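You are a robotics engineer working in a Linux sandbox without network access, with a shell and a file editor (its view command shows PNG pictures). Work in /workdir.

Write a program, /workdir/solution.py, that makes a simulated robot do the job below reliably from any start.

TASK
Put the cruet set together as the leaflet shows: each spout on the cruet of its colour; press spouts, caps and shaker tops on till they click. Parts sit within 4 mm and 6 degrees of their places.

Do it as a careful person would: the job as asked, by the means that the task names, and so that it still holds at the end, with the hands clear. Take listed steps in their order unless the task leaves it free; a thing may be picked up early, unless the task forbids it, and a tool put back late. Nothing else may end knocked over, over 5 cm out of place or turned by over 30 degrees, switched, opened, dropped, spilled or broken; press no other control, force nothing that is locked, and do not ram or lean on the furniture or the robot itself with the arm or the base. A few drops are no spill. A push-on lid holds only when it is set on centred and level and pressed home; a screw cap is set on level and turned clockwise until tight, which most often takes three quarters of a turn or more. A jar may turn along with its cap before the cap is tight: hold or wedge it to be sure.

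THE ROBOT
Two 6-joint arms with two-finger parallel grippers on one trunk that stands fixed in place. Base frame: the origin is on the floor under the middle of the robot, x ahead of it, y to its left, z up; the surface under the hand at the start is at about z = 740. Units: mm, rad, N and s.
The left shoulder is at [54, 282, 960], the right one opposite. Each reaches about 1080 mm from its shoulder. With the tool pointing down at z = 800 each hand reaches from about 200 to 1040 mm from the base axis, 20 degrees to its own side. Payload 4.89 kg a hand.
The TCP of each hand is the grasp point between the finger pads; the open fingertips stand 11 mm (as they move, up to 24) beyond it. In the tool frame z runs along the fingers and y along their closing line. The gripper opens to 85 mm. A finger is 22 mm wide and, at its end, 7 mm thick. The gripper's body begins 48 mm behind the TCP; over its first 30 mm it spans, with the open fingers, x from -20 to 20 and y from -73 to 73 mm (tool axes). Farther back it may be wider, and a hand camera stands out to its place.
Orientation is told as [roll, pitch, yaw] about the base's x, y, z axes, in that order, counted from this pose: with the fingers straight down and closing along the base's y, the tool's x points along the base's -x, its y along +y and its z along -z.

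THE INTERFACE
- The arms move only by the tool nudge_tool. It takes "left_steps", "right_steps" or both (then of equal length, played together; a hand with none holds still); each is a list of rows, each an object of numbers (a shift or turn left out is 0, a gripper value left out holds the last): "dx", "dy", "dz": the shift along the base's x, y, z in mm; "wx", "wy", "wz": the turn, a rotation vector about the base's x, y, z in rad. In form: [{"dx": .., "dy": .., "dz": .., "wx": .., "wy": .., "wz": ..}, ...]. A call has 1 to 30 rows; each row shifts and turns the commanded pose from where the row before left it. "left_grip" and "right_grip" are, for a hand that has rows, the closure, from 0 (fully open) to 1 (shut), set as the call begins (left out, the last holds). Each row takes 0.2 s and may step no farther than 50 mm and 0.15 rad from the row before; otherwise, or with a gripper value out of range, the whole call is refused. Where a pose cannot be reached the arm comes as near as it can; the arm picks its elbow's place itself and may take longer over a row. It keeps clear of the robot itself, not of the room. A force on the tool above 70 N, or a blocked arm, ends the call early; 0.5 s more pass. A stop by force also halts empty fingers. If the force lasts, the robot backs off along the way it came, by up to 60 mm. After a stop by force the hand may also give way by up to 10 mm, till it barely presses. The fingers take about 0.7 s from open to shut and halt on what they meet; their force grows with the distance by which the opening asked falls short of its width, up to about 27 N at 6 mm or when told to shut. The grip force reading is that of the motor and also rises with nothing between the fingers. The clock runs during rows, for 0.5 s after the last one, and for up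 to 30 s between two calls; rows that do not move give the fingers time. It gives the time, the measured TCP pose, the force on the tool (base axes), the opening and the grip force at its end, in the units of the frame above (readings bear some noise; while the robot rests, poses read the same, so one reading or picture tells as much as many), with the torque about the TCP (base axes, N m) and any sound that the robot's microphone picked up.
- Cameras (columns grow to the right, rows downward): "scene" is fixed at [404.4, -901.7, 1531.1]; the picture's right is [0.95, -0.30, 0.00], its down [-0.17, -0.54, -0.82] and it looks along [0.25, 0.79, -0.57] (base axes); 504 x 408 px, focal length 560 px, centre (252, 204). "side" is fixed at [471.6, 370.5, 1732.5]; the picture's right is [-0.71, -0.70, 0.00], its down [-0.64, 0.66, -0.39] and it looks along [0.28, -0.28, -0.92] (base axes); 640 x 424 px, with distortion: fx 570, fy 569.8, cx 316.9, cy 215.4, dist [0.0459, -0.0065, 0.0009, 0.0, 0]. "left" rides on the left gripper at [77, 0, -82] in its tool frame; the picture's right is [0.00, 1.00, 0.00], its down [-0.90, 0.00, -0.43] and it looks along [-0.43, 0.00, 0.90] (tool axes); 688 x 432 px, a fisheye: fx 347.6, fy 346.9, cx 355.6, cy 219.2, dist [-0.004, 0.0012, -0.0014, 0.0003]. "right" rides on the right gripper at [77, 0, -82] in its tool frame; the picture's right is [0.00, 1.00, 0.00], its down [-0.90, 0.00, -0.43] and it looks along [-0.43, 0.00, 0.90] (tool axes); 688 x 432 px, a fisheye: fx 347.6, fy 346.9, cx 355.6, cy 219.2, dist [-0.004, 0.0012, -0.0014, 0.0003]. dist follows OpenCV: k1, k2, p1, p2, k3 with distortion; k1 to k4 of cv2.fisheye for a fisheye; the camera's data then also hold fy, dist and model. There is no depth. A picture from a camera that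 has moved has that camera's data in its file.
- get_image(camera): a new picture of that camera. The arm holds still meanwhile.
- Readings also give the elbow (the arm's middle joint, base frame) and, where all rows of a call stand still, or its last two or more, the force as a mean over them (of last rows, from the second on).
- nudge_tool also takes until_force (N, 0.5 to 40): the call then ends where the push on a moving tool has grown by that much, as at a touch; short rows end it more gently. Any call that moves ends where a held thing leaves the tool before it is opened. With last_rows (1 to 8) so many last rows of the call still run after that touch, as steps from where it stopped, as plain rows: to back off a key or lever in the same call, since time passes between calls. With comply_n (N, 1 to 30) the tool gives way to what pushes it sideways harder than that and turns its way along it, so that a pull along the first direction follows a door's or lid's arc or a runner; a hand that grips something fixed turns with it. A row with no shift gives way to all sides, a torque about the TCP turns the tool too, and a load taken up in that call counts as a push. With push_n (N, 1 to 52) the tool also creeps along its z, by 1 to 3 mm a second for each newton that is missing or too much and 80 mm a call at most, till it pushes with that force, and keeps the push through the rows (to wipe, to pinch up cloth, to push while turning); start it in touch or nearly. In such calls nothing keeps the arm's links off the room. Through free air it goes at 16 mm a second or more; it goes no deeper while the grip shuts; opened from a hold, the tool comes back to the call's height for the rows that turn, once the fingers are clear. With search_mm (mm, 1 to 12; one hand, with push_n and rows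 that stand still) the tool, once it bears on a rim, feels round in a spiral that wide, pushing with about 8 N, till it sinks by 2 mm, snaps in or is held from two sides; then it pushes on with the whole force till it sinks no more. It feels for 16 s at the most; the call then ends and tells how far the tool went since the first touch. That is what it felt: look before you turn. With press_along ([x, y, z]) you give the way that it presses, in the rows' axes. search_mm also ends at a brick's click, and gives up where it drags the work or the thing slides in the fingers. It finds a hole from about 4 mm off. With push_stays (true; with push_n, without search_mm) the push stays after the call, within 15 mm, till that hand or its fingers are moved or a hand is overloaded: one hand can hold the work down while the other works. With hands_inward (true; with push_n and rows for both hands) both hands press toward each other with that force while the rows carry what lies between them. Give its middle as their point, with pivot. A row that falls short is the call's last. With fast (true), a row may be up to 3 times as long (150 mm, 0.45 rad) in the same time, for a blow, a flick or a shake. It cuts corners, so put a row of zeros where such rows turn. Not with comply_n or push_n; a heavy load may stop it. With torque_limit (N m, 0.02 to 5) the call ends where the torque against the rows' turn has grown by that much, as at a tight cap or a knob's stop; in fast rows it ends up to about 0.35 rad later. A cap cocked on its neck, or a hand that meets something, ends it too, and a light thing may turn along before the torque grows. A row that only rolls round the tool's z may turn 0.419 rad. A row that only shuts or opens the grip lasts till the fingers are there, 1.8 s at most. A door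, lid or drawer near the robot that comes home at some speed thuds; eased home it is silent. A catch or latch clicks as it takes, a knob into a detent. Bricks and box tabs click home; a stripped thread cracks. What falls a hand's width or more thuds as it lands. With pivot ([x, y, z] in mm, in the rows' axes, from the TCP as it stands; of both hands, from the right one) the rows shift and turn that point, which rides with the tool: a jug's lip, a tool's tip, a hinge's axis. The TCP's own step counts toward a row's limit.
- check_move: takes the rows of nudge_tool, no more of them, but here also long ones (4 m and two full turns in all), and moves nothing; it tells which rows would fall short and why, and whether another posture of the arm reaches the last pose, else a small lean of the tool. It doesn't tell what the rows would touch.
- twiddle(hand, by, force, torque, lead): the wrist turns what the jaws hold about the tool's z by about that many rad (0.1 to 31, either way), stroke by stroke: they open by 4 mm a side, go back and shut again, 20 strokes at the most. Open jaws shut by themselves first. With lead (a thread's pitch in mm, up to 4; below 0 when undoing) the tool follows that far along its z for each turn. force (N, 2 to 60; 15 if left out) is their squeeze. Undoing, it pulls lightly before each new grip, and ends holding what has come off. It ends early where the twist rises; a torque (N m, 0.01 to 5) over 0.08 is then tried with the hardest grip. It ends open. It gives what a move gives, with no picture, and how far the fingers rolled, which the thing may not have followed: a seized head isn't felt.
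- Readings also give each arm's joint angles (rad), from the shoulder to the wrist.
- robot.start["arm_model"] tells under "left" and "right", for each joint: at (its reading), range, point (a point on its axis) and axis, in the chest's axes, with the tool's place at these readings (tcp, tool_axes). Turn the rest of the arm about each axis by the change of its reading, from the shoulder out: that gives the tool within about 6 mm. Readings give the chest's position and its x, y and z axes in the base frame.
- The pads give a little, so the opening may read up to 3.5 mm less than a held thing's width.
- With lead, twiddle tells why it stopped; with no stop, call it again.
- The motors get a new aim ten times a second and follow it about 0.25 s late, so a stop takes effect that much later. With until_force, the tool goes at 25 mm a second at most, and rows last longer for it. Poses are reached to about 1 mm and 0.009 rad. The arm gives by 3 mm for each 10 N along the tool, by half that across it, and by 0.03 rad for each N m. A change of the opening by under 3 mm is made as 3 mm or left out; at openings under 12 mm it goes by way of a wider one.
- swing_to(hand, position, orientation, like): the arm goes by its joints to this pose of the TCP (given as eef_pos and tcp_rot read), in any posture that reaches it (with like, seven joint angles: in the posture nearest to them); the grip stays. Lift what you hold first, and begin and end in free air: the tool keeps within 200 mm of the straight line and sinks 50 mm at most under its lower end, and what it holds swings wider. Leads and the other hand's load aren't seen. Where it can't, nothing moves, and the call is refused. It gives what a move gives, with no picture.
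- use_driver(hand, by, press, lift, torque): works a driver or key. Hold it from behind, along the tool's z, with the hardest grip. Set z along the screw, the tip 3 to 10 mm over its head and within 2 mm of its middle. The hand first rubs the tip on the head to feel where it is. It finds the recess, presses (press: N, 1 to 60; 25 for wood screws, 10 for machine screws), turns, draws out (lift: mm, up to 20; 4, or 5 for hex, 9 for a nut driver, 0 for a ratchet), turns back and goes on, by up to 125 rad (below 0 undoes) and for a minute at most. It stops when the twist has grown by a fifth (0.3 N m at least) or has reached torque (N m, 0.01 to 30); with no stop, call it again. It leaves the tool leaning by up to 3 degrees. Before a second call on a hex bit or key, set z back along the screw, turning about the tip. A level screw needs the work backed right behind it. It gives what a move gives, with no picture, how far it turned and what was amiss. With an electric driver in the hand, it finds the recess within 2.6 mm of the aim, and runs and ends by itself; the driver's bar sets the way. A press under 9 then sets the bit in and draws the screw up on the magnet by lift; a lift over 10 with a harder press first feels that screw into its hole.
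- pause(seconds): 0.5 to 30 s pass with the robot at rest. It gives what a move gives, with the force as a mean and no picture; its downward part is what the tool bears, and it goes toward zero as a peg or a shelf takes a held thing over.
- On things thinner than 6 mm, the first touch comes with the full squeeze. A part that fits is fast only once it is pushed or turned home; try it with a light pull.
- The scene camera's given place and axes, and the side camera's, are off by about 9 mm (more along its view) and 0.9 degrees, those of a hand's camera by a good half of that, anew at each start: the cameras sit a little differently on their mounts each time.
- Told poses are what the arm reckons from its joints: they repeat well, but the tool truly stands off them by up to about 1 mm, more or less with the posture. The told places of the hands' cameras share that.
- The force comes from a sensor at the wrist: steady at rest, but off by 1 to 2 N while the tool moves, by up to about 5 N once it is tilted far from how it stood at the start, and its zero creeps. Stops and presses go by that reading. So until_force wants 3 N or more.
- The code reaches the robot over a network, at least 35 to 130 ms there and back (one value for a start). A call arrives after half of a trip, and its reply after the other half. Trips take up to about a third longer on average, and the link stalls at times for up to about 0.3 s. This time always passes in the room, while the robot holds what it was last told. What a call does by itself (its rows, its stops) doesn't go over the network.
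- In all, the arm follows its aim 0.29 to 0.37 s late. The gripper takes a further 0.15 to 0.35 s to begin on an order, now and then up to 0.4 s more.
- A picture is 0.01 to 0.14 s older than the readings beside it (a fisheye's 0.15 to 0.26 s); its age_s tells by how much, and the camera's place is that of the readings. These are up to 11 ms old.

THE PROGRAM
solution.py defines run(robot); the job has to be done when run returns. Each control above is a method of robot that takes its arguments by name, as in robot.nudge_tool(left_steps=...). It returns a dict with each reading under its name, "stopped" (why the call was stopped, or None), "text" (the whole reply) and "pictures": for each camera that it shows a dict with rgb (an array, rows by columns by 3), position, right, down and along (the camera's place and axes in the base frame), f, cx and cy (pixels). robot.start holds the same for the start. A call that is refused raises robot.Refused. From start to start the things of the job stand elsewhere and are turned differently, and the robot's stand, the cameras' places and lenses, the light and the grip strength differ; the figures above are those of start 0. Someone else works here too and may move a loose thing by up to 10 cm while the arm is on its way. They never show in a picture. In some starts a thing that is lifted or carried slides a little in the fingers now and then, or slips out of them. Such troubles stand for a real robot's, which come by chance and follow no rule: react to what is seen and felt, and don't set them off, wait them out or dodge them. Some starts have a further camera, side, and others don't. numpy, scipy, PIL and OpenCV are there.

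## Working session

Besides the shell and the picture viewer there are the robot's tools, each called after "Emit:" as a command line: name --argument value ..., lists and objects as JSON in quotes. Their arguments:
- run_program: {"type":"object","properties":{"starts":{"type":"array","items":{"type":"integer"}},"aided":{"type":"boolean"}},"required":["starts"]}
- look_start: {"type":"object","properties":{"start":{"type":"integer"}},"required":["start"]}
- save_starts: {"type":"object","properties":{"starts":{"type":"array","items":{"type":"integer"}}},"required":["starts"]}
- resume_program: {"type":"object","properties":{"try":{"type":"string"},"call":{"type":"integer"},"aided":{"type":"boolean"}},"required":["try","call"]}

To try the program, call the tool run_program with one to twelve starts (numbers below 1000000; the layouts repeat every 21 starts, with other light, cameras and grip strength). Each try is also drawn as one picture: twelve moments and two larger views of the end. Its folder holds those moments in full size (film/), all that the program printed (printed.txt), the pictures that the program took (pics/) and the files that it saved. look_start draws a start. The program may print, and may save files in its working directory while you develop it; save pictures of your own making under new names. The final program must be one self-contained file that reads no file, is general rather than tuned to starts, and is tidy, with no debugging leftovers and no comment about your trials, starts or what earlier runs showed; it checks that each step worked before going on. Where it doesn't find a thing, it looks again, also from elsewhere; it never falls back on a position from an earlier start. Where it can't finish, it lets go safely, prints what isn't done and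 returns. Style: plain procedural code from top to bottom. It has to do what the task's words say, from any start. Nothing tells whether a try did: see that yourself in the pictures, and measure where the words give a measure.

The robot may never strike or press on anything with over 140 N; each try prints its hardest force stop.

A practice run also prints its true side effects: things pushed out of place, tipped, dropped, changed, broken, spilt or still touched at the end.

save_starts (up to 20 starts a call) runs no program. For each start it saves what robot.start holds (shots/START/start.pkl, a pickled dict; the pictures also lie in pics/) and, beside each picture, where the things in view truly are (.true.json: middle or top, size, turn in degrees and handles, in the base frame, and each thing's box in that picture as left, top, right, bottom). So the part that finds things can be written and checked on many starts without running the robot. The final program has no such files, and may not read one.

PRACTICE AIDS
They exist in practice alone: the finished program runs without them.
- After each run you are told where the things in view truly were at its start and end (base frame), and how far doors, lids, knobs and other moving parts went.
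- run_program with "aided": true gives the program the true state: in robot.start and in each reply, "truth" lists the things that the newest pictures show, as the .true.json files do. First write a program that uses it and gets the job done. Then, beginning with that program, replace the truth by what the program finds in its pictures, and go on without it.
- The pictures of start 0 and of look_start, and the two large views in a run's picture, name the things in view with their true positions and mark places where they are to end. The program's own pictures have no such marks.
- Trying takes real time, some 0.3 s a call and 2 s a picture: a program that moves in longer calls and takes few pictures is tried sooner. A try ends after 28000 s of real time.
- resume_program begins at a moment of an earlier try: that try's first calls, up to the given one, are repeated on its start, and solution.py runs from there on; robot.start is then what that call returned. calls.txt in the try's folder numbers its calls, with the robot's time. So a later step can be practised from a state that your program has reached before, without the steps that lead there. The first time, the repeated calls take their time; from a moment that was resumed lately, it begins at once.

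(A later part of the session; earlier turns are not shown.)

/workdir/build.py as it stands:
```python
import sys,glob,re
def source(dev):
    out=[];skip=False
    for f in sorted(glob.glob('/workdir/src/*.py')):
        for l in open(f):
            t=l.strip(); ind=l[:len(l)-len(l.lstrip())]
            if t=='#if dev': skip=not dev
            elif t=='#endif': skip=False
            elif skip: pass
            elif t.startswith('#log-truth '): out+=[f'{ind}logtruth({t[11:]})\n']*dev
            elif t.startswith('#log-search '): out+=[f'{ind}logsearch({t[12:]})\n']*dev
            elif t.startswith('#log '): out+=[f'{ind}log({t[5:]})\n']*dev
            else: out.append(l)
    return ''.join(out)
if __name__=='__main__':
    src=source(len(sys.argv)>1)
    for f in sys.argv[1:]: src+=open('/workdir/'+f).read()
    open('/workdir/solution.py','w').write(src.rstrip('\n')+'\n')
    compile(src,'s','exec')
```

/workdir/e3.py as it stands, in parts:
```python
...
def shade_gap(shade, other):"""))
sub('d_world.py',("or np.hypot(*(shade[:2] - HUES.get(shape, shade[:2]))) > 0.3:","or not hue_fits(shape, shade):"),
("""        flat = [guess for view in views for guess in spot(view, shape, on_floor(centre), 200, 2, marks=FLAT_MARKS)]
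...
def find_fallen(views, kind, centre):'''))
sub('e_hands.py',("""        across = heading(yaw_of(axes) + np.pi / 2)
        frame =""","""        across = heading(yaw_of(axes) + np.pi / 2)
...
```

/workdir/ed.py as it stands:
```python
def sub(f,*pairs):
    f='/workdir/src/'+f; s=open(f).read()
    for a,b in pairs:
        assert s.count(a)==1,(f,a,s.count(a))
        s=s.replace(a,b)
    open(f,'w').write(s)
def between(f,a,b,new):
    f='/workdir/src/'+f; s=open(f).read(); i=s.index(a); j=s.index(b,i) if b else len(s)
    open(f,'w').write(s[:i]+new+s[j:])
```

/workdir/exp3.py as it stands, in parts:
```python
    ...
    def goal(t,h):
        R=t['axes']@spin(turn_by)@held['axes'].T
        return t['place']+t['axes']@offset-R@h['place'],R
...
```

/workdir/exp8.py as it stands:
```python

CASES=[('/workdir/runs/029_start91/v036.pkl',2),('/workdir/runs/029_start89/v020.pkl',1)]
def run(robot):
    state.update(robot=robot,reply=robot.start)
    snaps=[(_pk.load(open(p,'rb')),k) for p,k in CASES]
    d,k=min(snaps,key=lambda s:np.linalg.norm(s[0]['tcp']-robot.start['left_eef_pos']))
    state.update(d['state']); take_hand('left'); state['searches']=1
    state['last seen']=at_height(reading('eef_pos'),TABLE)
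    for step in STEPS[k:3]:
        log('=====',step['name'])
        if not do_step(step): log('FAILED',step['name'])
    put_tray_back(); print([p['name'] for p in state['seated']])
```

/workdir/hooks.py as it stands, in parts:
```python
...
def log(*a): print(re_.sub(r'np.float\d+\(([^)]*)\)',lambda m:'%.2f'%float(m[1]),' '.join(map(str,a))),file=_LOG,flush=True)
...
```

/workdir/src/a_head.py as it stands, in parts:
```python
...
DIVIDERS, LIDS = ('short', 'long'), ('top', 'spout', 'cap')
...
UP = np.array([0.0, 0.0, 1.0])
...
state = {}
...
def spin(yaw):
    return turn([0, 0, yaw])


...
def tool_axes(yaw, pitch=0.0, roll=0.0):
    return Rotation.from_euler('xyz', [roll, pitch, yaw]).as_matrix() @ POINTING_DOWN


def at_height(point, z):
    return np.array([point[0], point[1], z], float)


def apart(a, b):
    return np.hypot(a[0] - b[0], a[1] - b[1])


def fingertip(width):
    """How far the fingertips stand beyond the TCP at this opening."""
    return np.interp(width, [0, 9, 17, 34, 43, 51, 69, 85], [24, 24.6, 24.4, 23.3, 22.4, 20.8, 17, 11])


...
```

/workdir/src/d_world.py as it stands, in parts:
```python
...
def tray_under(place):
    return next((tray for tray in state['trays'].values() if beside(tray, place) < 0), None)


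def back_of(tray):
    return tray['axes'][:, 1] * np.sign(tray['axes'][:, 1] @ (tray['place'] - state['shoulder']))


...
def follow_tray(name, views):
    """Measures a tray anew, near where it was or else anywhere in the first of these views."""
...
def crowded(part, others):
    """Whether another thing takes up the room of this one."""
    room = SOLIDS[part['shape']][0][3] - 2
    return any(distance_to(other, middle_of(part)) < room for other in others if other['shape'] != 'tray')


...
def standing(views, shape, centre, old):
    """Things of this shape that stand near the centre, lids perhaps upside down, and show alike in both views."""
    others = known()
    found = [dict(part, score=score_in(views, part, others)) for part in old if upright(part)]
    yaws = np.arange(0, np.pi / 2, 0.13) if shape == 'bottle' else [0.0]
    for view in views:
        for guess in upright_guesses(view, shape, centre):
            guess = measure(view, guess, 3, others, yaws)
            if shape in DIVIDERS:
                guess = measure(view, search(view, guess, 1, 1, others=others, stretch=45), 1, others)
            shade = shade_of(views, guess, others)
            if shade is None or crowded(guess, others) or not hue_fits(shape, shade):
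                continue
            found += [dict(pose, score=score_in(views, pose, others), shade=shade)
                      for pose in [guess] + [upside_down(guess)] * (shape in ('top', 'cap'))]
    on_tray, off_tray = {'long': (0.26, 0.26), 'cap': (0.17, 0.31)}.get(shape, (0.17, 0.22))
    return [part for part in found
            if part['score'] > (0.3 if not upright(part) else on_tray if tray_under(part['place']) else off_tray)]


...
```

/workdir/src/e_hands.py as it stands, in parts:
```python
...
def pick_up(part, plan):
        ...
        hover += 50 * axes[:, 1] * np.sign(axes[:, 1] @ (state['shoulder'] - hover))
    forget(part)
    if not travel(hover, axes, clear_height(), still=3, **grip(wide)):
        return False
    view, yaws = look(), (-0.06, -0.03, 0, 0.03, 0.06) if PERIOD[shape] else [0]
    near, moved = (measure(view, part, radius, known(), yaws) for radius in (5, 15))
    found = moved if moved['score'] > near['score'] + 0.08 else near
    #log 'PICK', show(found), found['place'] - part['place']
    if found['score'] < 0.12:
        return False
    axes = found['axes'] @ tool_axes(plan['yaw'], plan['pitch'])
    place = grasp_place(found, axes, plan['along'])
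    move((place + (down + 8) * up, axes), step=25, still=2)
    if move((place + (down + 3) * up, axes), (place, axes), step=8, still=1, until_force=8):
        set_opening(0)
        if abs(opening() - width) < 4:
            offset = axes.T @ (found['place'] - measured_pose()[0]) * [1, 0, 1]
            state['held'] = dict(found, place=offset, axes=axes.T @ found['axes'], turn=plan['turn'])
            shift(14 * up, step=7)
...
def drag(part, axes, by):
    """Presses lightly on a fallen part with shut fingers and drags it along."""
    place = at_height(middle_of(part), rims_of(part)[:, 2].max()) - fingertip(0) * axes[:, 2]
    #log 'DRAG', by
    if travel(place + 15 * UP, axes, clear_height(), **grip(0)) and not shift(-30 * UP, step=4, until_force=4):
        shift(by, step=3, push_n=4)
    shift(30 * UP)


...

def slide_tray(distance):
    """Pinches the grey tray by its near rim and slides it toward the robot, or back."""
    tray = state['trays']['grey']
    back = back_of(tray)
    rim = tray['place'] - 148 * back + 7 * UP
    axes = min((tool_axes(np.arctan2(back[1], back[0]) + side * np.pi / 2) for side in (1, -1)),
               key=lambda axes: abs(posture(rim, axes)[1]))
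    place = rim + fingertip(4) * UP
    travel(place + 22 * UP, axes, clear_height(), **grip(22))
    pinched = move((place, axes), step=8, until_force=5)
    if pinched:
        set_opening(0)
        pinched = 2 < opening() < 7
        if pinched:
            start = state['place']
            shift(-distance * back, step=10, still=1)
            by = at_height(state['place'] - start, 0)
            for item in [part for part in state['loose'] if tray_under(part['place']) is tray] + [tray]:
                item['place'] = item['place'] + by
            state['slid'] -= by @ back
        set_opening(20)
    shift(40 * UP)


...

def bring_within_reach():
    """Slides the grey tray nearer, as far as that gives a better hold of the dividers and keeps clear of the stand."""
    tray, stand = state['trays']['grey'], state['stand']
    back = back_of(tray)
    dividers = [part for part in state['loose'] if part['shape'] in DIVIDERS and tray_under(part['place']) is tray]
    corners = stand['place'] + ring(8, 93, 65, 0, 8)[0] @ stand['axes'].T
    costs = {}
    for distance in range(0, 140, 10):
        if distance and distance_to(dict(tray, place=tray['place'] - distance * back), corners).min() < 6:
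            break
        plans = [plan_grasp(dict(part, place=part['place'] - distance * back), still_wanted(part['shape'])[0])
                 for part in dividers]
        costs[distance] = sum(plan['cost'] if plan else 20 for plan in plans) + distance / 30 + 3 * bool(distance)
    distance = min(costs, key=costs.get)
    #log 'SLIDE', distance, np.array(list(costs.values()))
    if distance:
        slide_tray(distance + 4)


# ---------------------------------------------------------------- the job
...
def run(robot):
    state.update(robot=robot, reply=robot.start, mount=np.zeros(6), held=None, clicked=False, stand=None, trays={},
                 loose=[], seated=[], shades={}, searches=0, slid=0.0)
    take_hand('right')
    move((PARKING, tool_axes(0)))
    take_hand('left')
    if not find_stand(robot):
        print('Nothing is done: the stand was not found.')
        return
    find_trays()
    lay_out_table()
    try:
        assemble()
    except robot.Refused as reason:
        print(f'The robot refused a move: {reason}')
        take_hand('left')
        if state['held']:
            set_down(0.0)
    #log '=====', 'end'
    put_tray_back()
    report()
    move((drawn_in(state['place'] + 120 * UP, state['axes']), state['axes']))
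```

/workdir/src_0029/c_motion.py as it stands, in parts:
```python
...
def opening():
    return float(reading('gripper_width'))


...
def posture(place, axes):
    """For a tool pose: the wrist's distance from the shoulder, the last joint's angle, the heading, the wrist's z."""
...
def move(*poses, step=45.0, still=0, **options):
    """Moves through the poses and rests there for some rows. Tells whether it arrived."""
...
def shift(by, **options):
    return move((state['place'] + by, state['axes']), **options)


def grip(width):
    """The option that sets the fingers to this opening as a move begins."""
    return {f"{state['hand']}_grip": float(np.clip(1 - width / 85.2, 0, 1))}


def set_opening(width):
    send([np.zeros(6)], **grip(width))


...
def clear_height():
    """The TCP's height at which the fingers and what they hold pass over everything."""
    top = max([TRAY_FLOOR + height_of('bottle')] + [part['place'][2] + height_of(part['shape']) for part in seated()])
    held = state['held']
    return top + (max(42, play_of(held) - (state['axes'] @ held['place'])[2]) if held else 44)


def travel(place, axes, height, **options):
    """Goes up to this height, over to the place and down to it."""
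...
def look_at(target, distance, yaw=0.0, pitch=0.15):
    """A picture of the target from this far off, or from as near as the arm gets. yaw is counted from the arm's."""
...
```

Emit:
resume_program --try "029_start89" --call 66 --aided true

```text
start 89: the program ran to its end; ended at 519 s after 174 calls; force stops 0; side effects: none; picture: runs/031_start89/film.png
truly, at the start (base frame, mm): marble cruet stand middle [839.0, 172.0, 763.0], turned 164.0 degrees; short divider middle [1020.0, 394.0, 761.0], turned -133.0 degrees; short divider middle [1060.0, 357.0, 761.0], turned -133.0 degrees; long divider middle [1101.0, 320.0, 761.0], turned -133.0 degrees; brown soy cruet middle [739.0, -9.0, 788.0], turned -135.0 degrees; blue vinegar cruet middle [682.0, -65.0, 788.0], turned -135.0 degrees; yellow patis cruet middle [625.0, -121.0, 788.0], turned -135.0 degrees; red ketchup cruet middle [682.0, 48.0, 788.0], turned -135.0 degrees; square salt shaker middle [620.0, -17.0, 788.0], turned 51.0 degrees; square pepper shaker middle [569.0, -65.0, 788.0], turned -135.0 degrees; brown cruet spout middle [465.0, 28.0, 760.0], turned 128.0 degrees; white spout cap middle [992.0, 523.0, 752.0], turned -133.0 degrees; blue cruet spout middle [613.0, 127.0, 760.0], turned -135.0 degrees; white spout cap middle [958.0, 486.0, 752.0], turned -133.0 degrees; yellow cruet spout middle [516.0, -27.0, 760.0], turned 120.0 degrees; white spout cap middle [924.0, 449.0, 752.0], turned -133.0 degrees
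truly, at the end (base frame, mm): marble cruet stand middle [839.0, 172.0, 763.0], turned 164.0 degrees; short divider middle [866.0, 165.0, 769.0], turned -106.0 degrees; short divider middle [812.0, 180.0, 769.0], turned -106.0 degrees; long divider middle [839.0, 172.0, 769.0], turned -16.0 degrees; brown soy cruet middle [739.0, -9.0, 788.0], turned -135.0 degrees; blue vinegar cruet middle [682.0, -65.0, 788.0], turned -135.0 degrees; yellow patis cruet middle [625.0, -121.0, 788.0], turned -135.0 degrees; red ketchup cruet middle [682.0, 48.0, 788.0], turned -135.0 degrees; square salt shaker middle [620.0, -17.0, 788.0], turned 51.0 degrees; square pepper shaker middle [569.0, -65.0, 788.0], turned -135.0 degrees; brown cruet spout middle [465.0, 28.0, 760.0], turned 128.0 degrees; white spout cap middle [991.0, 522.0, 752.0], turned -133.0 degrees; blue cruet spout middle [613.0, 127.0, 760.0], turned -135.0 degrees; white spout cap middle [957.0, 486.0, 752.0], turned -133.0 degrees; yellow cruet spout middle [516.0, -27.0, 760.0], turned 120.0 degrees; white spout cap middle [923.0, 449.0, 752.0], turned -133.0 degrees
['short divider 1', 'short divider 2', 'long divider']
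```

```bash
cd /workdir; grep -v "fallen?\|LOOSE" runs/030_start91/log.txt | cut -c1-230 | sed -n 1,60p; echo ...; tail -22 runs/030_start91/log.txt | cut -c1-200
```

```text
===== long divider
  #1 t=276.6 n=18 d=[-43.5   6.7  59.4] {'left_grip': 0.0} p=[927.0,344.6,953.5] F=[0.7,0.5,-0.1] w=84.8 
  #2 VIEW 1
  #3 t=279.5 n=11 d=[-54.5  22.2  -4.7] {'left_grip': 0.0} p=[872.1,367.5,948.8] F=[0.8,0.9,0.0] w=84.8 
  #4 VIEW 2
TRAY grey tray [918.25 443.36 739.84] yaw 54.4 score 0.40 n 507 [ 0.3  -0.29  0.  ]
  #5 t=292.1 n=7 d=[ 22.9  -2.2 -72.7] {'left_grip': 0.0} p=[895.0,365.1,876.2] F=[0.8,0.3,1.4] w=84.8 
  #6 VIEW 3
  #7 t=295.1 n=11 d=[114.5  -5.4  -0.1] {'left_grip': 0.0} p=[1009.0,359.5,876.6] F=[-0.2,1.0,0.6] w=84.8 
  #8 VIEW 4
  #9 t=299.0 n=16 d=[-13.5 -15.9  -0.4] {'left_grip': 0.0} p=[996.6,344.0,875.6] F=[-1.0,0.0,-0.3] w=84.8 
  #10 VIEW 5
FALLEN long [1014.15  355.14  753.75] yaw 74.9 score 0.32 n 610 -> ('long [1012.82  355.78  757.  ] yaw 74.3 score 0.34 n 1008', 'middle', array([1029.09,  351.26,  755.05]), 'tilt 97')
SURVEYED [970.1 338.4 740. ] [('long divider', [1029.0, 352.0, 756.0], 95)]
DRAG [-49.89  -3.38  -0.  ]
  #11 t=306.2 n=9 d=[ 22.4   6.7 -76.5] {'left_grip': 1.0} p=[1019.0,350.7,799.9] F=[-1.2,0.4,1.1] w=0.0 
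  #12 t=308.1 n=8 d=[  0.   0. -30.] {'until_force': 4} p=[1018.9,350.6,784.8] F=[-1.0,0.5,1.4] w=0.0 stopped in row 7: TOUCH
  #13 t=312.1 n=17 d=[-49.9  -3.4   0. ] {'push_n': 4} p=[974.6,347.9,777.4] F=[-0.4,1.3,5.3] w=0.0 
  #14 t=313.0 n=1 d=[ 0.  0. 30.]  p=[974.3,347.8,804.4] F=[-1.5,0.3,-0.7] w=0.0 
RESCUE False
  #15 t=316.5 n=14 d=[-42.1  20.2 155.4] {'left_grip': 0.0} p=[932.1,367.8,960.5] F=[0.2,0.3,0.3] w=84.8 
  #16 VIEW 6
  #17 t=319.4 n=11 d=[-73.2   0.1   1.3] {'left_grip': 0.0} p=[858.6,367.4,962.5] F=[1.1,0.2,0.5] w=84.8 
  #18 VIEW 7
TRAY grey tray [907.87 440.71 739.84] yaw 52.5 score 0.43 n 443 [-10.38  -2.65   0.  ]
  #19 t=333.1 n=6 d=[ 36.2  -6.5 -87.8] {'left_grip': 0.0} p=[895.1,360.8,874.5] F=[0.4,0.6,0.8] w=84.8 
  #20 VIEW 8
  #21 t=336.1 n=11 d=[92.8 -4.6  0.9] {'left_grip': 0.0} p=[987.4,356.0,875.1] F=[0.2,0.4,0.5] w=84.8 
  #22 VIEW 9
  #23 t=340.0 n=16 d=[  1.2 -17.3   0.5] {'left_grip': 0.0} p=[988.8,339.3,875.0] F=[-0.6,0.4,0.8] w=84.8 
  #24 VIEW 10
FALLEN long [979.65 348.95 758.07] yaw 87.0 score 0.35 n 718 -> ('long [980.21 349.21 757.64] yaw 87.0 score 0.39 n 1030', 'middle', array([997.11, 348.38, 756.06]), 'tilt 95')
SURVEYED [1012.82  355.78  757.  ] [('long divider', [997.0, 349.0, 757.0], 93)]
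DRAG [-49.89  -3.34  -0.  ]
  #25 t=347.4 n=9 d=[ -2.1   8.6 -74.5] {'left_grip': 1.0} p=[986.9,347.5,801.2] F=[-1.3,0.3,0.5] w=0.0 
  #26 t=349.4 n=8 d=[  0.   0. -30.] {'until_force': 4} p=[986.7,347.7,782.7] F=[-1.3,0.6,1.5] w=0.0 stopped in row 7: TOUCH
  #27 t=353.4 n=17 d=[-49.9  -3.3   0. ] {'push_n': 4} p=[944.6,344.3,775.4] F=[1.3,1.0,6.8] w=0.0 
  #28 t=354.3 n=1 d=[ 0.  0. 30.]  p=[943.1,345.0,800.5] F=[-1.3,0.8,0.2] w=0.0 
RESCUE False
  #29 t=358.6 n=18 d=[ -2.7  16.3 158.1] {'left_grip': 0.0} p=[940.4,361.9,959.3] F=[-0.3,0.2,0.5] w=85.2 
  #30 VIEW 11
  #31 t=361.5 n=11 d=[-74.5 -19.6   2.4] {'left_grip': 0.0} p=[866.0,341.8,961.2] F=[0.4,-0.2,1.2] w=85.2 
  #32 VIEW 12
TRAY grey tray [898.94 438.47 739.84] yaw 51.1 score 0.12 n 364 [-8.93 -2.24  0.  ]
TRAY grey tray [887.7  442.59 739.84] yaw 48.5 score 0.48 n 358 [-20.17   1.87   0.  ]
  #33 t=374.6 n=8 d=[ 30.3  13.7 -87.2] {'left_grip': 0.0} p=[896.4,355.3,874.5] F=[1.1,0.7,1.1] w=85.2 
  #34 VIEW 13
  #35 t=377.5 n=11 d=[65.7 -3.3  0.9] {'left_grip': 0.0} p=[962.2,352.1,875.5] F=[-0.3,0.6,0.7] w=85.2 
  #36 VIEW 14
  #37 t=381.5 n=16 d=[  0.8 -17.5   0.3] {'left_grip': 0.0} p=[963.0,334.8,875.0] F=[-1.0,0.4,1.1] w=85.2 
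  #38 VIEW 15
FALLEN long [954.63 344.76 750.53] yaw 85.4 score 0.41 n 695 -> ('long [954.78 345.11 750.89] yaw 85.4 score 0.41 n 960', 'middle', array([970.93, 344.12, 756.11]), 'tilt 72')
SURVEYED [980.21 349.21 757.64] [('long divider', [971.0, 344.0, 757.0], 71)]
DRAG [-49.9  -3.2  -0. ]
  #39 t=388.9 n=9 d=[ -2.4   8.7 -70. ] {'left_grip': 1.0} p=[961.0,343.2,806.1] F=[-1.2,0.8,1.2] w=0.0 
  #40 t=391.0 n=8 d=[  0.   0. -30.] {'until_force': 4} p=[961.0,343.5,782.9] F=[-1.1,0.6,1.5] w=0.0 stopped in row 8: TOUCH
  #41 t=395.1 n=17 d=[-49.9  -3.2   0. ] {'push_n': 4} p=[918.5,340.3,775.3] F=[1.8,0.5,7.9] w=0.0 
  #42 t=396.0 n=1 d=[ 0.  0. 30.]  p=[917.4,340.5,801.0] F=[-1.0,0.7,0.5] w=0.0 
RESCUE False
  #43 t=398.6 n=10 d=[ 11.3   6.3 151.2] {'left_grip': 0.0} p=[928.5,347.0,952.6] F=[0.7,0.5,0.8] w=85.2 
...
HELD 0.55 n 124 [ 0.22  0.17 -0.25] yaw -0.31
  #81 t=490.7 n=4 d=[-30.4 -16.1   0. ]  p=[805.0,135.4,844.9] F=[0.2,0.9,0.3] w=6.0 
  #82 VIEW 23
stand stand [804.66 135.29 739.84] yaw 28.3 score 0.47 n 384 [-0.01 -0.37  0.  ]
  #83 t=492.5 n=5 d=[-0.1 -0.3 -8.8]  p=[804.5,134.7,836.0] F=[0.4,0.3,0.8] w=6.0 
  #84 t=495.9 n=13 d=[  0.2   0.3 -43.8] {'until_force': 4} p=[804.9,135.2,797.2] F=[-0.5,0.4,1.3] w=6.0 stopped in row 13: TOUCH
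TOUCH long divider -0.1 [ 0.13  0.05 -0.05]
   TRUTH marble cruet stand [805.0, 136.0, 763.0] -151.0 tilt 0 off [-0.5   0.24  5.79]
   TRUTH long divider [805.0, 136.0, 769.0] -151.0 tilt 0 off [-0.5   0.28 -0.21]
  #85 t=497.1 n=1 d=[0. 0. 0.] {'left_grip': 0.84} p=[804.9,135.2,797.2] F=[0.0,0.7,0.7] w=14.0 
  #86 t=499.0 n=6 d=[ 0.  0. 48.]  p=[804.9,135.2,845.3] F=[0.1,0.5,0.0] w=14.0 
  #87 VIEW 24
RESULT long [804.54 135.54 751.84] yaw 28.6 score 0.50 n 205 [-0.12  0.25  0.  ]
  #88 t=502.1 n=12 d=[ 73.5 308.3 127.3] {'left_grip': 0.0} p=[878.0,443.4,972.2] F=[0.9,0.7,0.6] w=85.2 
  #89 VIEW 25
TRAY grey tray [868.49 441.7  739.84] yaw 44.6 score 0.47 n 504 [-0.5 -0.   0. ]
  #90 t=504.5 n=7 d=[-113.5  103.7 -179.2] {'left_grip': 0.74} p=[764.7,546.6,793.5] F=[0.3,0.1,1.2] w=22.0 
  #91 t=506.0 n=3 d=[  0.   0. -22.] {'until_force': 5} p=[764.5,546.8,771.2] F=[-0.4,0.2,0.9] w=22.0 
  #92 t=507.5 n=1 d=[0. 0. 0.] {'left_grip': 1.0} p=[764.5,546.8,771.2] F=[-0.3,1.4,0.4] w=3.6 
  #93 t=510.7 n=13 d=[ 80.  -81.2   0. ]  p=[844.8,465.8,771.1] F=[-0.6,1.4,0.5] w=3.6 
  #94 t=512.0 n=1 d=[0. 0. 0.] {'left_grip': 0.77} p=[844.8,465.8,771.1] F=[0.0,0.5,0.5] w=20.0 
  #95 t=512.9 n=1 d=[ 0.  0. 40.]  p=[845.3,465.6,811.2] F=[0.1,0.1,0.1] w=20.0 
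```

```bash
cd /workdir; grep -v "fallen?\|LOOSE\|VIEW" runs/031_start89/log.txt | grep -v "^  #" | cut -c1-200
```

```text
===== short divider 2
TRAY grey tray [922.68 486.76 740.39] yaw 47.5 score 0.49 n 517 [0.36 0.77 0.  ]
SURVEYED [908.6 352.4 740. ] [('short divide', [925.0, 380.0, 765.0], 4)]
PLAN {'yaw': 3.14, 'pitch': 0.15, 'along': 0, 'turn': 3.14, 'cost': 12.26}
PICK short [986.65 393.48 744.39] yaw 47.4 score 0.30 n 149 [11.83 -1.89  0.  ]
HELD 0.29 n 85 [-3.47  0.    0.14] yaw 0.12
stand stand [838.87 172.88 740.39] yaw 164.3 score 0.56 n 502 [-0.03 -0.09  0.  ]
TOUCH short divider 2 33.4 [ 0.14 -0.28 33.44]
LEVEL [0.25 0.7  0.04]
HELD 0.29 n 83 [-0.27 -0.03  0.16] yaw -0.16
stand stand [838.76 173.09 740.39] yaw 164.4 score 0.55 n 502 [-0.11  0.21  0.  ]
TOUCH short divider 2 33.5 [ 0.32  0.08 33.46]
LEVEL [ 0.05 -0.08  0.06]
HELD 0.30 n 86 [-1.08  0.01 -0.49] yaw -0.03
stand stand [838.83 172.95 740.39] yaw 164.3 score 0.56 n 503 [ 0.06 -0.14  0.  ]
TOUCH short divider 2 33.3 [ 0.66  0.28 33.31]
LEVEL [-0.25 -0.38 -0.29]
HELD 0.31 n 88 [ 0.59 -0.01 -0.11] yaw 0.15
stand stand [838.88 173.11 740.39] yaw 164.3 score 0.56 n 500 [0.05 0.16 0.  ]
TOUCH short divider 2 33.0 [ 0.05  0.23 32.99]
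LEVEL [ 0.67 -0.16 -0.41]
HELD 0.32 n 85 [ 0.07 -0.   -0.04] yaw -0.09
stand stand [838.65 172.86 740.39] yaw 164.4 score 0.55 n 488 [-0.22 -0.25  0.  ]
TOUCH short divider 2 33.2 [ 0.18  0.49 33.16]
LEVEL [ 0.52  0.07 -0.34]
HELD 0.31 n 86 [ 0.07  0.02 -0.13] yaw -0.02
stand stand [839.13 173.15 740.39] yaw 164.4 score 0.55 n 500 [0.48 0.29 0.  ]
TOUCH short divider 2 36.7 [-0.14 -0.43 36.67]
LEVEL [ 0.35 -0.21  0.27]
SETDOWN 2.4 [666.94 224.9  787.7 ] [0.   0.15 0.  ] (565.55, 0.09, -0.09, 1041.86)
FALLEN short [611.02 224.87 739.71] yaw 0.2 score 0.20 n 360 -> ('short [594.78 203.99 741.65] yaw -11.8 score 0.01 n 564', 'middle', array([594.72, 204.05, 758.65]), 'tilt 0')
FALLEN short [611.02 224.87 739.72] yaw 0.2 score 0.20 n 360 -> ('short [630.01 227.7  759.24] yaw -10.3 score 0.04 n 604', 'middle', array([635.5 , 228.43, 775.31]), 'tilt 19')
SURVEYED [666.97 224.9  740.39] [('short divide', [925.0, 380.0, 765.0], 4)]
FALLEN short [667.61 224.98 739.29] yaw -179.8 score 0.19 n 304 -> ('short [659.46 212.58 758.4 ] yaw 8.7 score 0.04 n 600', 'middle', array([665.26, 212.59, 774.38]), 'tilt 20')
FALLEN short [879.58 159.2  753.76] yaw -124.4 score 0.19 n 195 -> ('short [902.78 153.67 770.86] yaw -105.7 score 0.10 n 266', 'middle', array([886.43, 158.32, 770.67]), 'tilt 91')
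SURVEYED [666.97 224.9  740.39] [('short divide', [925.0, 380.0, 765.0], 4)]
TRAY grey tray [922.62 486.55 740.39] yaw 47.4 score 0.44 n 503 [-0.06 -0.21  0.  ]
SURVEYED [922.68 486.76 740.39] [('short divide', [925.0, 380.0, 765.0], 4)]
PLAN {'yaw': 0.00, 'pitch': 0, 'along': 0, 'turn': 3.14, 'cost': 0.43}
PICK short [924.32 377.71 744.39] yaw 48.5 score 0.40 n 154 [-1.59 -1.02  0.  ]
HELD 0.50 n 88 [ 3.38 -0.15  0.25] yaw -0.02
stand stand [838.87 172.82 740.39] yaw 164.3 score 0.53 n 535 [-0.26 -0.34  0.  ]
TOUCH short divider 2 24.7 [-0.14 -0.67 24.65]
   TRUTH short divider [811.0, 178.0, 798.0] -106.0 tilt 7 off [ 1.72  0.19 -3.96]
LEVEL [ 0.67 -0.3  -4.65]
HELD 0.37 n 89 [-0.03  0.04 -0.04] yaw -0.02
stand stand [838.88 173.12 740.39] yaw 164.3 score 0.52 n 519 [0.01 0.31 0.  ]
TOUCH short divider 2 0.1 [ 0.21 -0.1   0.06]
   TRUTH short divider [812.0, 180.0, 769.0] -106.0 tilt 0 off [ 0.66 -0.09  0.46]
RESULT short [811.77 179.55 752.39] yaw 74.5 score 0.32 n 138 [-0.15 -1.13  0.  ]
===== long divider
TRAY grey tray [922.63 486.57 740.39] yaw 47.4 score 0.48 n 416 [0.   0.02 0.  ]
FALLEN long [987.53 577.61 736.61] yaw 137.3 score 0.16 n 371 -> ('long [979.65 623.53 796.46] yaw -25.9 score 0.01 n 956', 'middle', array([969.9 , 612.77, 787.61]), 'tilt 121')
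SURVEYED [922.62 486.55 740.39] []
SURVEYED [787.29 229.54 740.39] []
PLAN {'yaw': 0.00, 'pitch': 0, 'along': 0, 'turn': 3.14, 'cost': 0.16}
PICK long [639.35 225.44 740.39] yaw 0.2 score 0.36 n 195 [-0.17  0.36  0.  ]
HELD 0.47 n 122 [-0.23  0.14  0.08] yaw 0.1
stand stand [838.87 173.04 740.39] yaw 164.3 score 0.49 n 395 [-0.01 -0.08  0.  ]
TOUCH long divider 32.2 [ 0.39 -0.63 32.18]
   TRUTH long divider [839.0, 172.0, 801.0] -16.0 tilt 1 off [ 0.23 -0.55  0.57]
LEVEL [0.37 0.06 0.08]
HELD 0.47 n 119 [ 0.01 -0.07  0.21] yaw -0.04
stand stand [838.88 172.92 740.39] yaw 164.3 score 0.50 n 397 [ 0.01 -0.12  0.  ]
TOUCH long divider 0.2 [0.17 0.22 0.21]
   TRUTH marble cruet stand [839.0, 172.0, 763.0] 164.0 tilt 0 off [-0.29 -1.11  6.6 ]
   TRUTH long divider [839.0, 172.0, 769.0] -16.0 tilt 0 off [-0.29 -1.11  0.6 ]
RESULT long [839.37 173.3  752.39] yaw -15.4 score 0.48 n 176 [0.49 0.38 0.  ]
TRAY grey tray [922.25 486.35 740.39] yaw 47.4 score 0.45 n 518 [-0.37 -0.22  0.  ]
```

```bash
cd /workdir; grep -n "LOOSE" runs/031_start89/log.txt | head -9 | cut -c1-200; python3 - <<'E'
import glob,re,numpy as np
for f in sorted(glob.glob('/workdir/runs/*/log.txt')):
    for l in open(f):
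        m=re.match(r'(TRAY \w+|stand again|stand|PICK) .*score ([\d.]+) n \w+ \[(.*)\]',l)
        if m:
            d=np.array(m[3].split(),float)
            if np.linalg.norm(d)>12 and float(m[2])>0.25 and int(f.split('/')[3][:3])>=12: print(f.split('/')[3],l.strip()[:140])
E
```

```text
7:LOOSE None long [1003.35  411.8   744.39] yaw 47.3 score 0.44 n 280 tilt 0 [ 0.23 -0.13 -0.54]
8:LOOSE None short [974.82 395.37 744.39] yaw 51.9 score 0.18 n 194 tilt 0 [ 0.22 -0.13 -0.93]
9:LOOSE None top [908.   553.93 744.39] yaw 0.0 score 0.40 n 144 tilt 0 [-0.01  0.01  0.85]
10:LOOSE None top [853.66 494.78 744.39] yaw 0.0 score 0.31 n 144 tilt 0 [-0.03  0.04  0.69]
11:LOOSE None cap [825.51 541.34 744.39] yaw 0.0 score 0.39 n 65 tilt 0 [-0.01  0.01  0.8 ]
12:LOOSE None cap [859.31 578.3  744.39] yaw 0.0 score 0.38 n 65 tilt 0 [-0.01  0.01  0.8 ]
13:LOOSE None cap [893.05 614.78 744.39] yaw 0.0 score 0.30 n 65 tilt 0 [-0.02  0.02  0.79]
14:LOOSE None cap [792.13 504.53 744.39] yaw 0.0 score 0.23 n 65 tilt 0 [-0.01  0.01  0.8 ]
111:LOOSE None long [1003.35  411.8   744.39] yaw 47.3 score 0.44 n 280 tilt 0 [ 0.23 -0.13 -0.54]
026_start70 TRAY grey tray [928.27 433.72 740.36] yaw 54.4 score 0.50 n 421 [ 12.19 -10.03   0.  ]
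026_start70 PICK cap [887.59 370.43 744.36] yaw 0.0 score 0.33 n 44 [10.15 -8.98  0.  ]
028_start85 stand again stand [386.02 599.92 740.09] yaw 43.3 score 0.42 n 573 [-56.95  25.42   0.  ]
029_start87 PICK short [481.15 667.92 751.55] yaw -94.3 score 0.28 n 165 [  2.28 -11.79   0.  ]
030_start91 TRAY grey tray [887.7  442.59 739.84] yaw 48.5 score 0.48 n 358 [-20.17   1.87   0.  ]
030_start91 TRAY grey tray [868.99 441.7  739.84] yaw 44.5 score 0.42 n 450 [-18.71  -0.89   0.  ]
```

```bash
cd /workdir; python3 - <<'E'
from ed import *
between('e_hands.py','def slide_tray(','def bring_within_reach','''def note_tray():
    """Notes where the grey tray belongs, before anything is done that moves it."""
    if state['trays']:
        state.setdefault('tray home', dict(state['trays']['grey']))


def slide_tray(goal):
    """Pinches the grey tray by its near rim and slides it to this pose."""
    tray = state['trays']['grey']
    back = back_of(tray)
    rim = tray['place'] - 148 * back + 7 * UP
    axes = min((tool_axes(np.arctan2(back[1], back[0]) + side * np.pi / 2) for side in (1, -1)),
               key=lambda axes: abs(posture(rim, axes)[1]))
    place, rotation = rim + fingertip(4) * UP, spin(np.arcsin(np.cross(back, back_of(goal))[2]))
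    travel(place + 22 * UP, axes, clear_height(), **grip(22))
    if move((place, axes), step=8, until_force=5):
        set_opening(0)
        if 2 < opening() < 7:
            move((goal['place'] + rotation @ (place - tray['place']), rotation @ axes), step=10, still=1)
            for item in [part for part in state['loose'] if tray_under(part['place']) is tray] + [tray]:
                item.update(place=at_height(state['place'] + rotation @ (item['place'] - place), item['place'][2]),
                            axes=rotation @ item['axes'])
        set_opening(20)
    shift(40 * UP)


def put_tray_back():
    """Slides the grey tray to where it belongs, if the work has moved it."""
    for yaw in (0, 0.9, -0.9, 0):
        if 'tray home' in state:
            follow_tray('grey', [look_at(state['trays']['grey']['place'], 330, yaw)])
            tray, home = state['trays']['grey'], state['tray home']
            if apart(tray['place'], home['place']) < 15 and back_of(tray) @ back_of(home) > 0.99:
                del state['tray home']
            else:
                slide_tray(home)


''')
sub('e_hands.py',("""    if distance:
        slide_tray(distance + 4)
""","""    if distance:
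        note_tray()
        slide_tray(dict(tray, place=tray['place'] - (distance + 4) * back))
"""),
("""    #log 'DRAG', by
""","""    #log 'DRAG', by
    note_tray()
"""),
("shades={}, searches=0, slid=0.0)","shades={}, searches=0)"),
("""    if found['score'] < 0.12:
        return False
    axes = found""","""    if found['score'] < 0.12 or (shape in DIVIDERS and crowded(found, state['loose'])):
        return False
    axes = found"""))
sub('d_world.py',("{'long': (0.26, 0.26), 'cap': (0.17, 0.31)}","{'long': (0.26, 0.26), 'short': (0.22, 0.22), 'cap': (0.17, 0.31)}"))
E
grep -n "on_tray, off_tray" -A2 src/d_world.py; awk 'length>120' src/*.py | grep -v '#log'; grep -h "LOOSE None short" runs/02[4-9]*/log.txt | sed 's/.*score \([0-9.]*\).*/\1/' | sort | uniq -c; grep -n slid\' src/*.py *.py | grep -v solution
```

```text
195:    on_tray, off_tray = {'long': (0.26, 0.26), 'short': (0.22, 0.22), 'cap': (0.17, 0.31)}.get(shape, (0.17, 0.22))
196-    return [part for part in found
197-            if part['score'] > (0.3 if not upright(part) else on_tray if tray_under(part['place']) else off_tray)]
      1 0.18
      1 0.19
      1 0.24
      2 0.26
      2 0.27
      1 0.28
      1 0.29
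      2 0.30
      6 0.31
      2 0.32
      1 0.33
      2 0.34
      4 0.35
      5 0.36
      8 0.37
      4 0.38
      6 0.39
      6 0.40
     13 0.41
     11 0.42
      7 0.43
     13 0.44
      2 0.45
      1 0.46
      1 0.47
      2 0.48
```

```bash
cd /workdir; python3 - <<'E'
s=open('exp8.py').read()
s=s.replace("state['searches']=1\n","state['searches']=1\n    g=state['trays']['grey']; state['tray home']=dict(g,place=g['place']+state['slid']*back_of(g))\n")
open('exp8.py','w').write(s)
E
python3 build.py hooks.py exp8.py
```

```text
(no output)
```

Emit:
resume_program --try "029_start91" --call 140 --aided true

```text
start 91: the program ran to its end; ended at 509 s after 97 calls; force stops 0; side effects: none; picture: runs/032_start91/film.png
truly, at the start (base frame, mm): marble cruet stand middle [805.0, 136.0, 763.0], turned -151.0 degrees; short divider middle [1010.0, 379.0, 761.0], turned -125.0 degrees; short divider middle [1055.0, 348.0, 761.0], turned -125.0 degrees; long divider middle [1100.0, 316.0, 761.0], turned -125.0 degrees; brown soy cruet middle [700.0, -39.0, 788.0], turned -133.0 degrees; blue vinegar cruet middle [645.0, -97.0, 788.0], turned -133.0 degrees; yellow patis cruet middle [590.0, -156.0, 788.0], turned -133.0 degrees; red ketchup cruet middle [642.0, 16.0, 788.0], turned -133.0 degrees; square salt shaker middle [587.0, -42.0, 788.0], turned -133.0 degrees; square pepper shaker middle [532.0, -101.0, 788.0], turned -133.0 degrees; brown cruet spout middle [491.0, 8.0, 760.0], turned -133.0 degrees; white spout cap middle [964.0, 502.0, 752.0], turned -125.0 degrees; blue cruet spout middle [570.0, 93.0, 760.0], turned -133.0 degrees; white spout cap middle [936.0, 462.0, 752.0], turned -125.0 degrees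; yellow cruet spout middle [472.0, -80.0, 760.0], turned 58.0 degrees; white spout cap middle [907.0, 421.0, 752.0], turned -125.0 degrees
truly, at the end (base frame, mm): marble cruet stand middle [805.0, 136.0, 763.0], turned -151.0 degrees; short divider middle [830.0, 149.0, 769.0], turned 119.0 degrees; short divider middle [780.0, 123.0, 769.0], turned 119.0 degrees; long divider middle [805.0, 136.0, 769.0], turned -151.0 degrees; brown soy cruet middle [700.0, -39.0, 788.0], turned -133.0 degrees; blue vinegar cruet middle [645.0, -97.0, 788.0], turned -133.0 degrees; yellow patis cruet middle [590.0, -156.0, 788.0], turned -133.0 degrees; red ketchup cruet middle [642.0, 16.0, 788.0], turned -133.0 degrees; square salt shaker middle [587.0, -42.0, 788.0], turned -133.0 degrees; square pepper shaker middle [532.0, -101.0, 788.0], turned -133.0 degrees; brown cruet spout middle [491.0, 8.0, 760.0], turned -133.0 degrees; white spout cap middle [965.0, 501.0, 752.0], turned -125.0 degrees; blue cruet spout middle [570.0, 93.0, 760.0], turned -133.0 degrees; white spout cap middle [937.0, 460.0, 752.0], turned -126.0 degrees; yellow cruet spout middle [472.0, -80.0, 760.0], turned 58.0 degrees; white spout cap middle [908.0, 420.0, 752.0], turned -125.0 degrees
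['short divider 1', 'short divider 2', 'long divider']
```

Emit:
resume_program --try "029_start89" --call 66 --aided true

```text
start 89: the program ran to its end; ended at 236 s after 60 calls; force stops 0; side effects: none; picture: runs/033_start89/film.png
truly, at the start (base frame, mm): marble cruet stand middle [839.0, 172.0, 763.0], turned 164.0 degrees; short divider middle [1020.0, 394.0, 761.0], turned -133.0 degrees; short divider middle [1060.0, 357.0, 761.0], turned -133.0 degrees; long divider middle [1101.0, 320.0, 761.0], turned -133.0 degrees; brown soy cruet middle [739.0, -9.0, 788.0], turned -135.0 degrees; blue vinegar cruet middle [682.0, -65.0, 788.0], turned -135.0 degrees; yellow patis cruet middle [625.0, -121.0, 788.0], turned -135.0 degrees; red ketchup cruet middle [682.0, 48.0, 788.0], turned -135.0 degrees; square salt shaker middle [620.0, -17.0, 788.0], turned 51.0 degrees; square pepper shaker middle [569.0, -65.0, 788.0], turned -135.0 degrees; brown cruet spout middle [465.0, 28.0, 760.0], turned 128.0 degrees; white spout cap middle [992.0, 523.0, 752.0], turned -133.0 degrees; blue cruet spout middle [613.0, 127.0, 760.0], turned -135.0 degrees; white spout cap middle [958.0, 486.0, 752.0], turned -133.0 degrees; yellow cruet spout middle [516.0, -27.0, 760.0], turned 120.0 degrees; white spout cap middle [924.0, 449.0, 752.0], turned -133.0 degrees
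truly, at the end (base frame, mm): marble cruet stand middle [839.0, 172.0, 763.0], turned 164.0 degrees; short divider middle [866.0, 165.0, 769.0], turned -106.0 degrees; short divider middle [812.0, 180.0, 769.0], turned -106.0 degrees; long divider middle [838.0, 172.0, 769.0], turned -16.0 degrees; brown soy cruet middle [739.0, -9.0, 788.0], turned -135.0 degrees; blue vinegar cruet middle [682.0, -65.0, 788.0], turned -135.0 degrees; yellow patis cruet middle [625.0, -121.0, 788.0], turned -135.0 degrees; red ketchup cruet middle [682.0, 48.0, 788.0], turned -135.0 degrees; square salt shaker middle [620.0, -17.0, 788.0], turned 51.0 degrees; square pepper shaker middle [569.0, -65.0, 788.0], turned -135.0 degrees; brown cruet spout middle [465.0, 28.0, 760.0], turned 128.0 degrees; white spout cap middle [992.0, 522.0, 752.0], turned -133.0 degrees; blue cruet spout middle [613.0, 127.0, 760.0], turned -135.0 degrees; white spout cap middle [958.0, 485.0, 752.0], turned -133.0 degrees; yellow cruet spout middle [516.0, -27.0, 760.0], turned 120.0 degrees; white spout cap middle [924.0, 448.0, 752.0], turned -133.0 degrees
['short divider 1', 'short divider 2', 'long divider']
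```

```bash
cd /workdir; python3 build.py hooks.py; cp -r src src_0034
```

```text
(no output)
```

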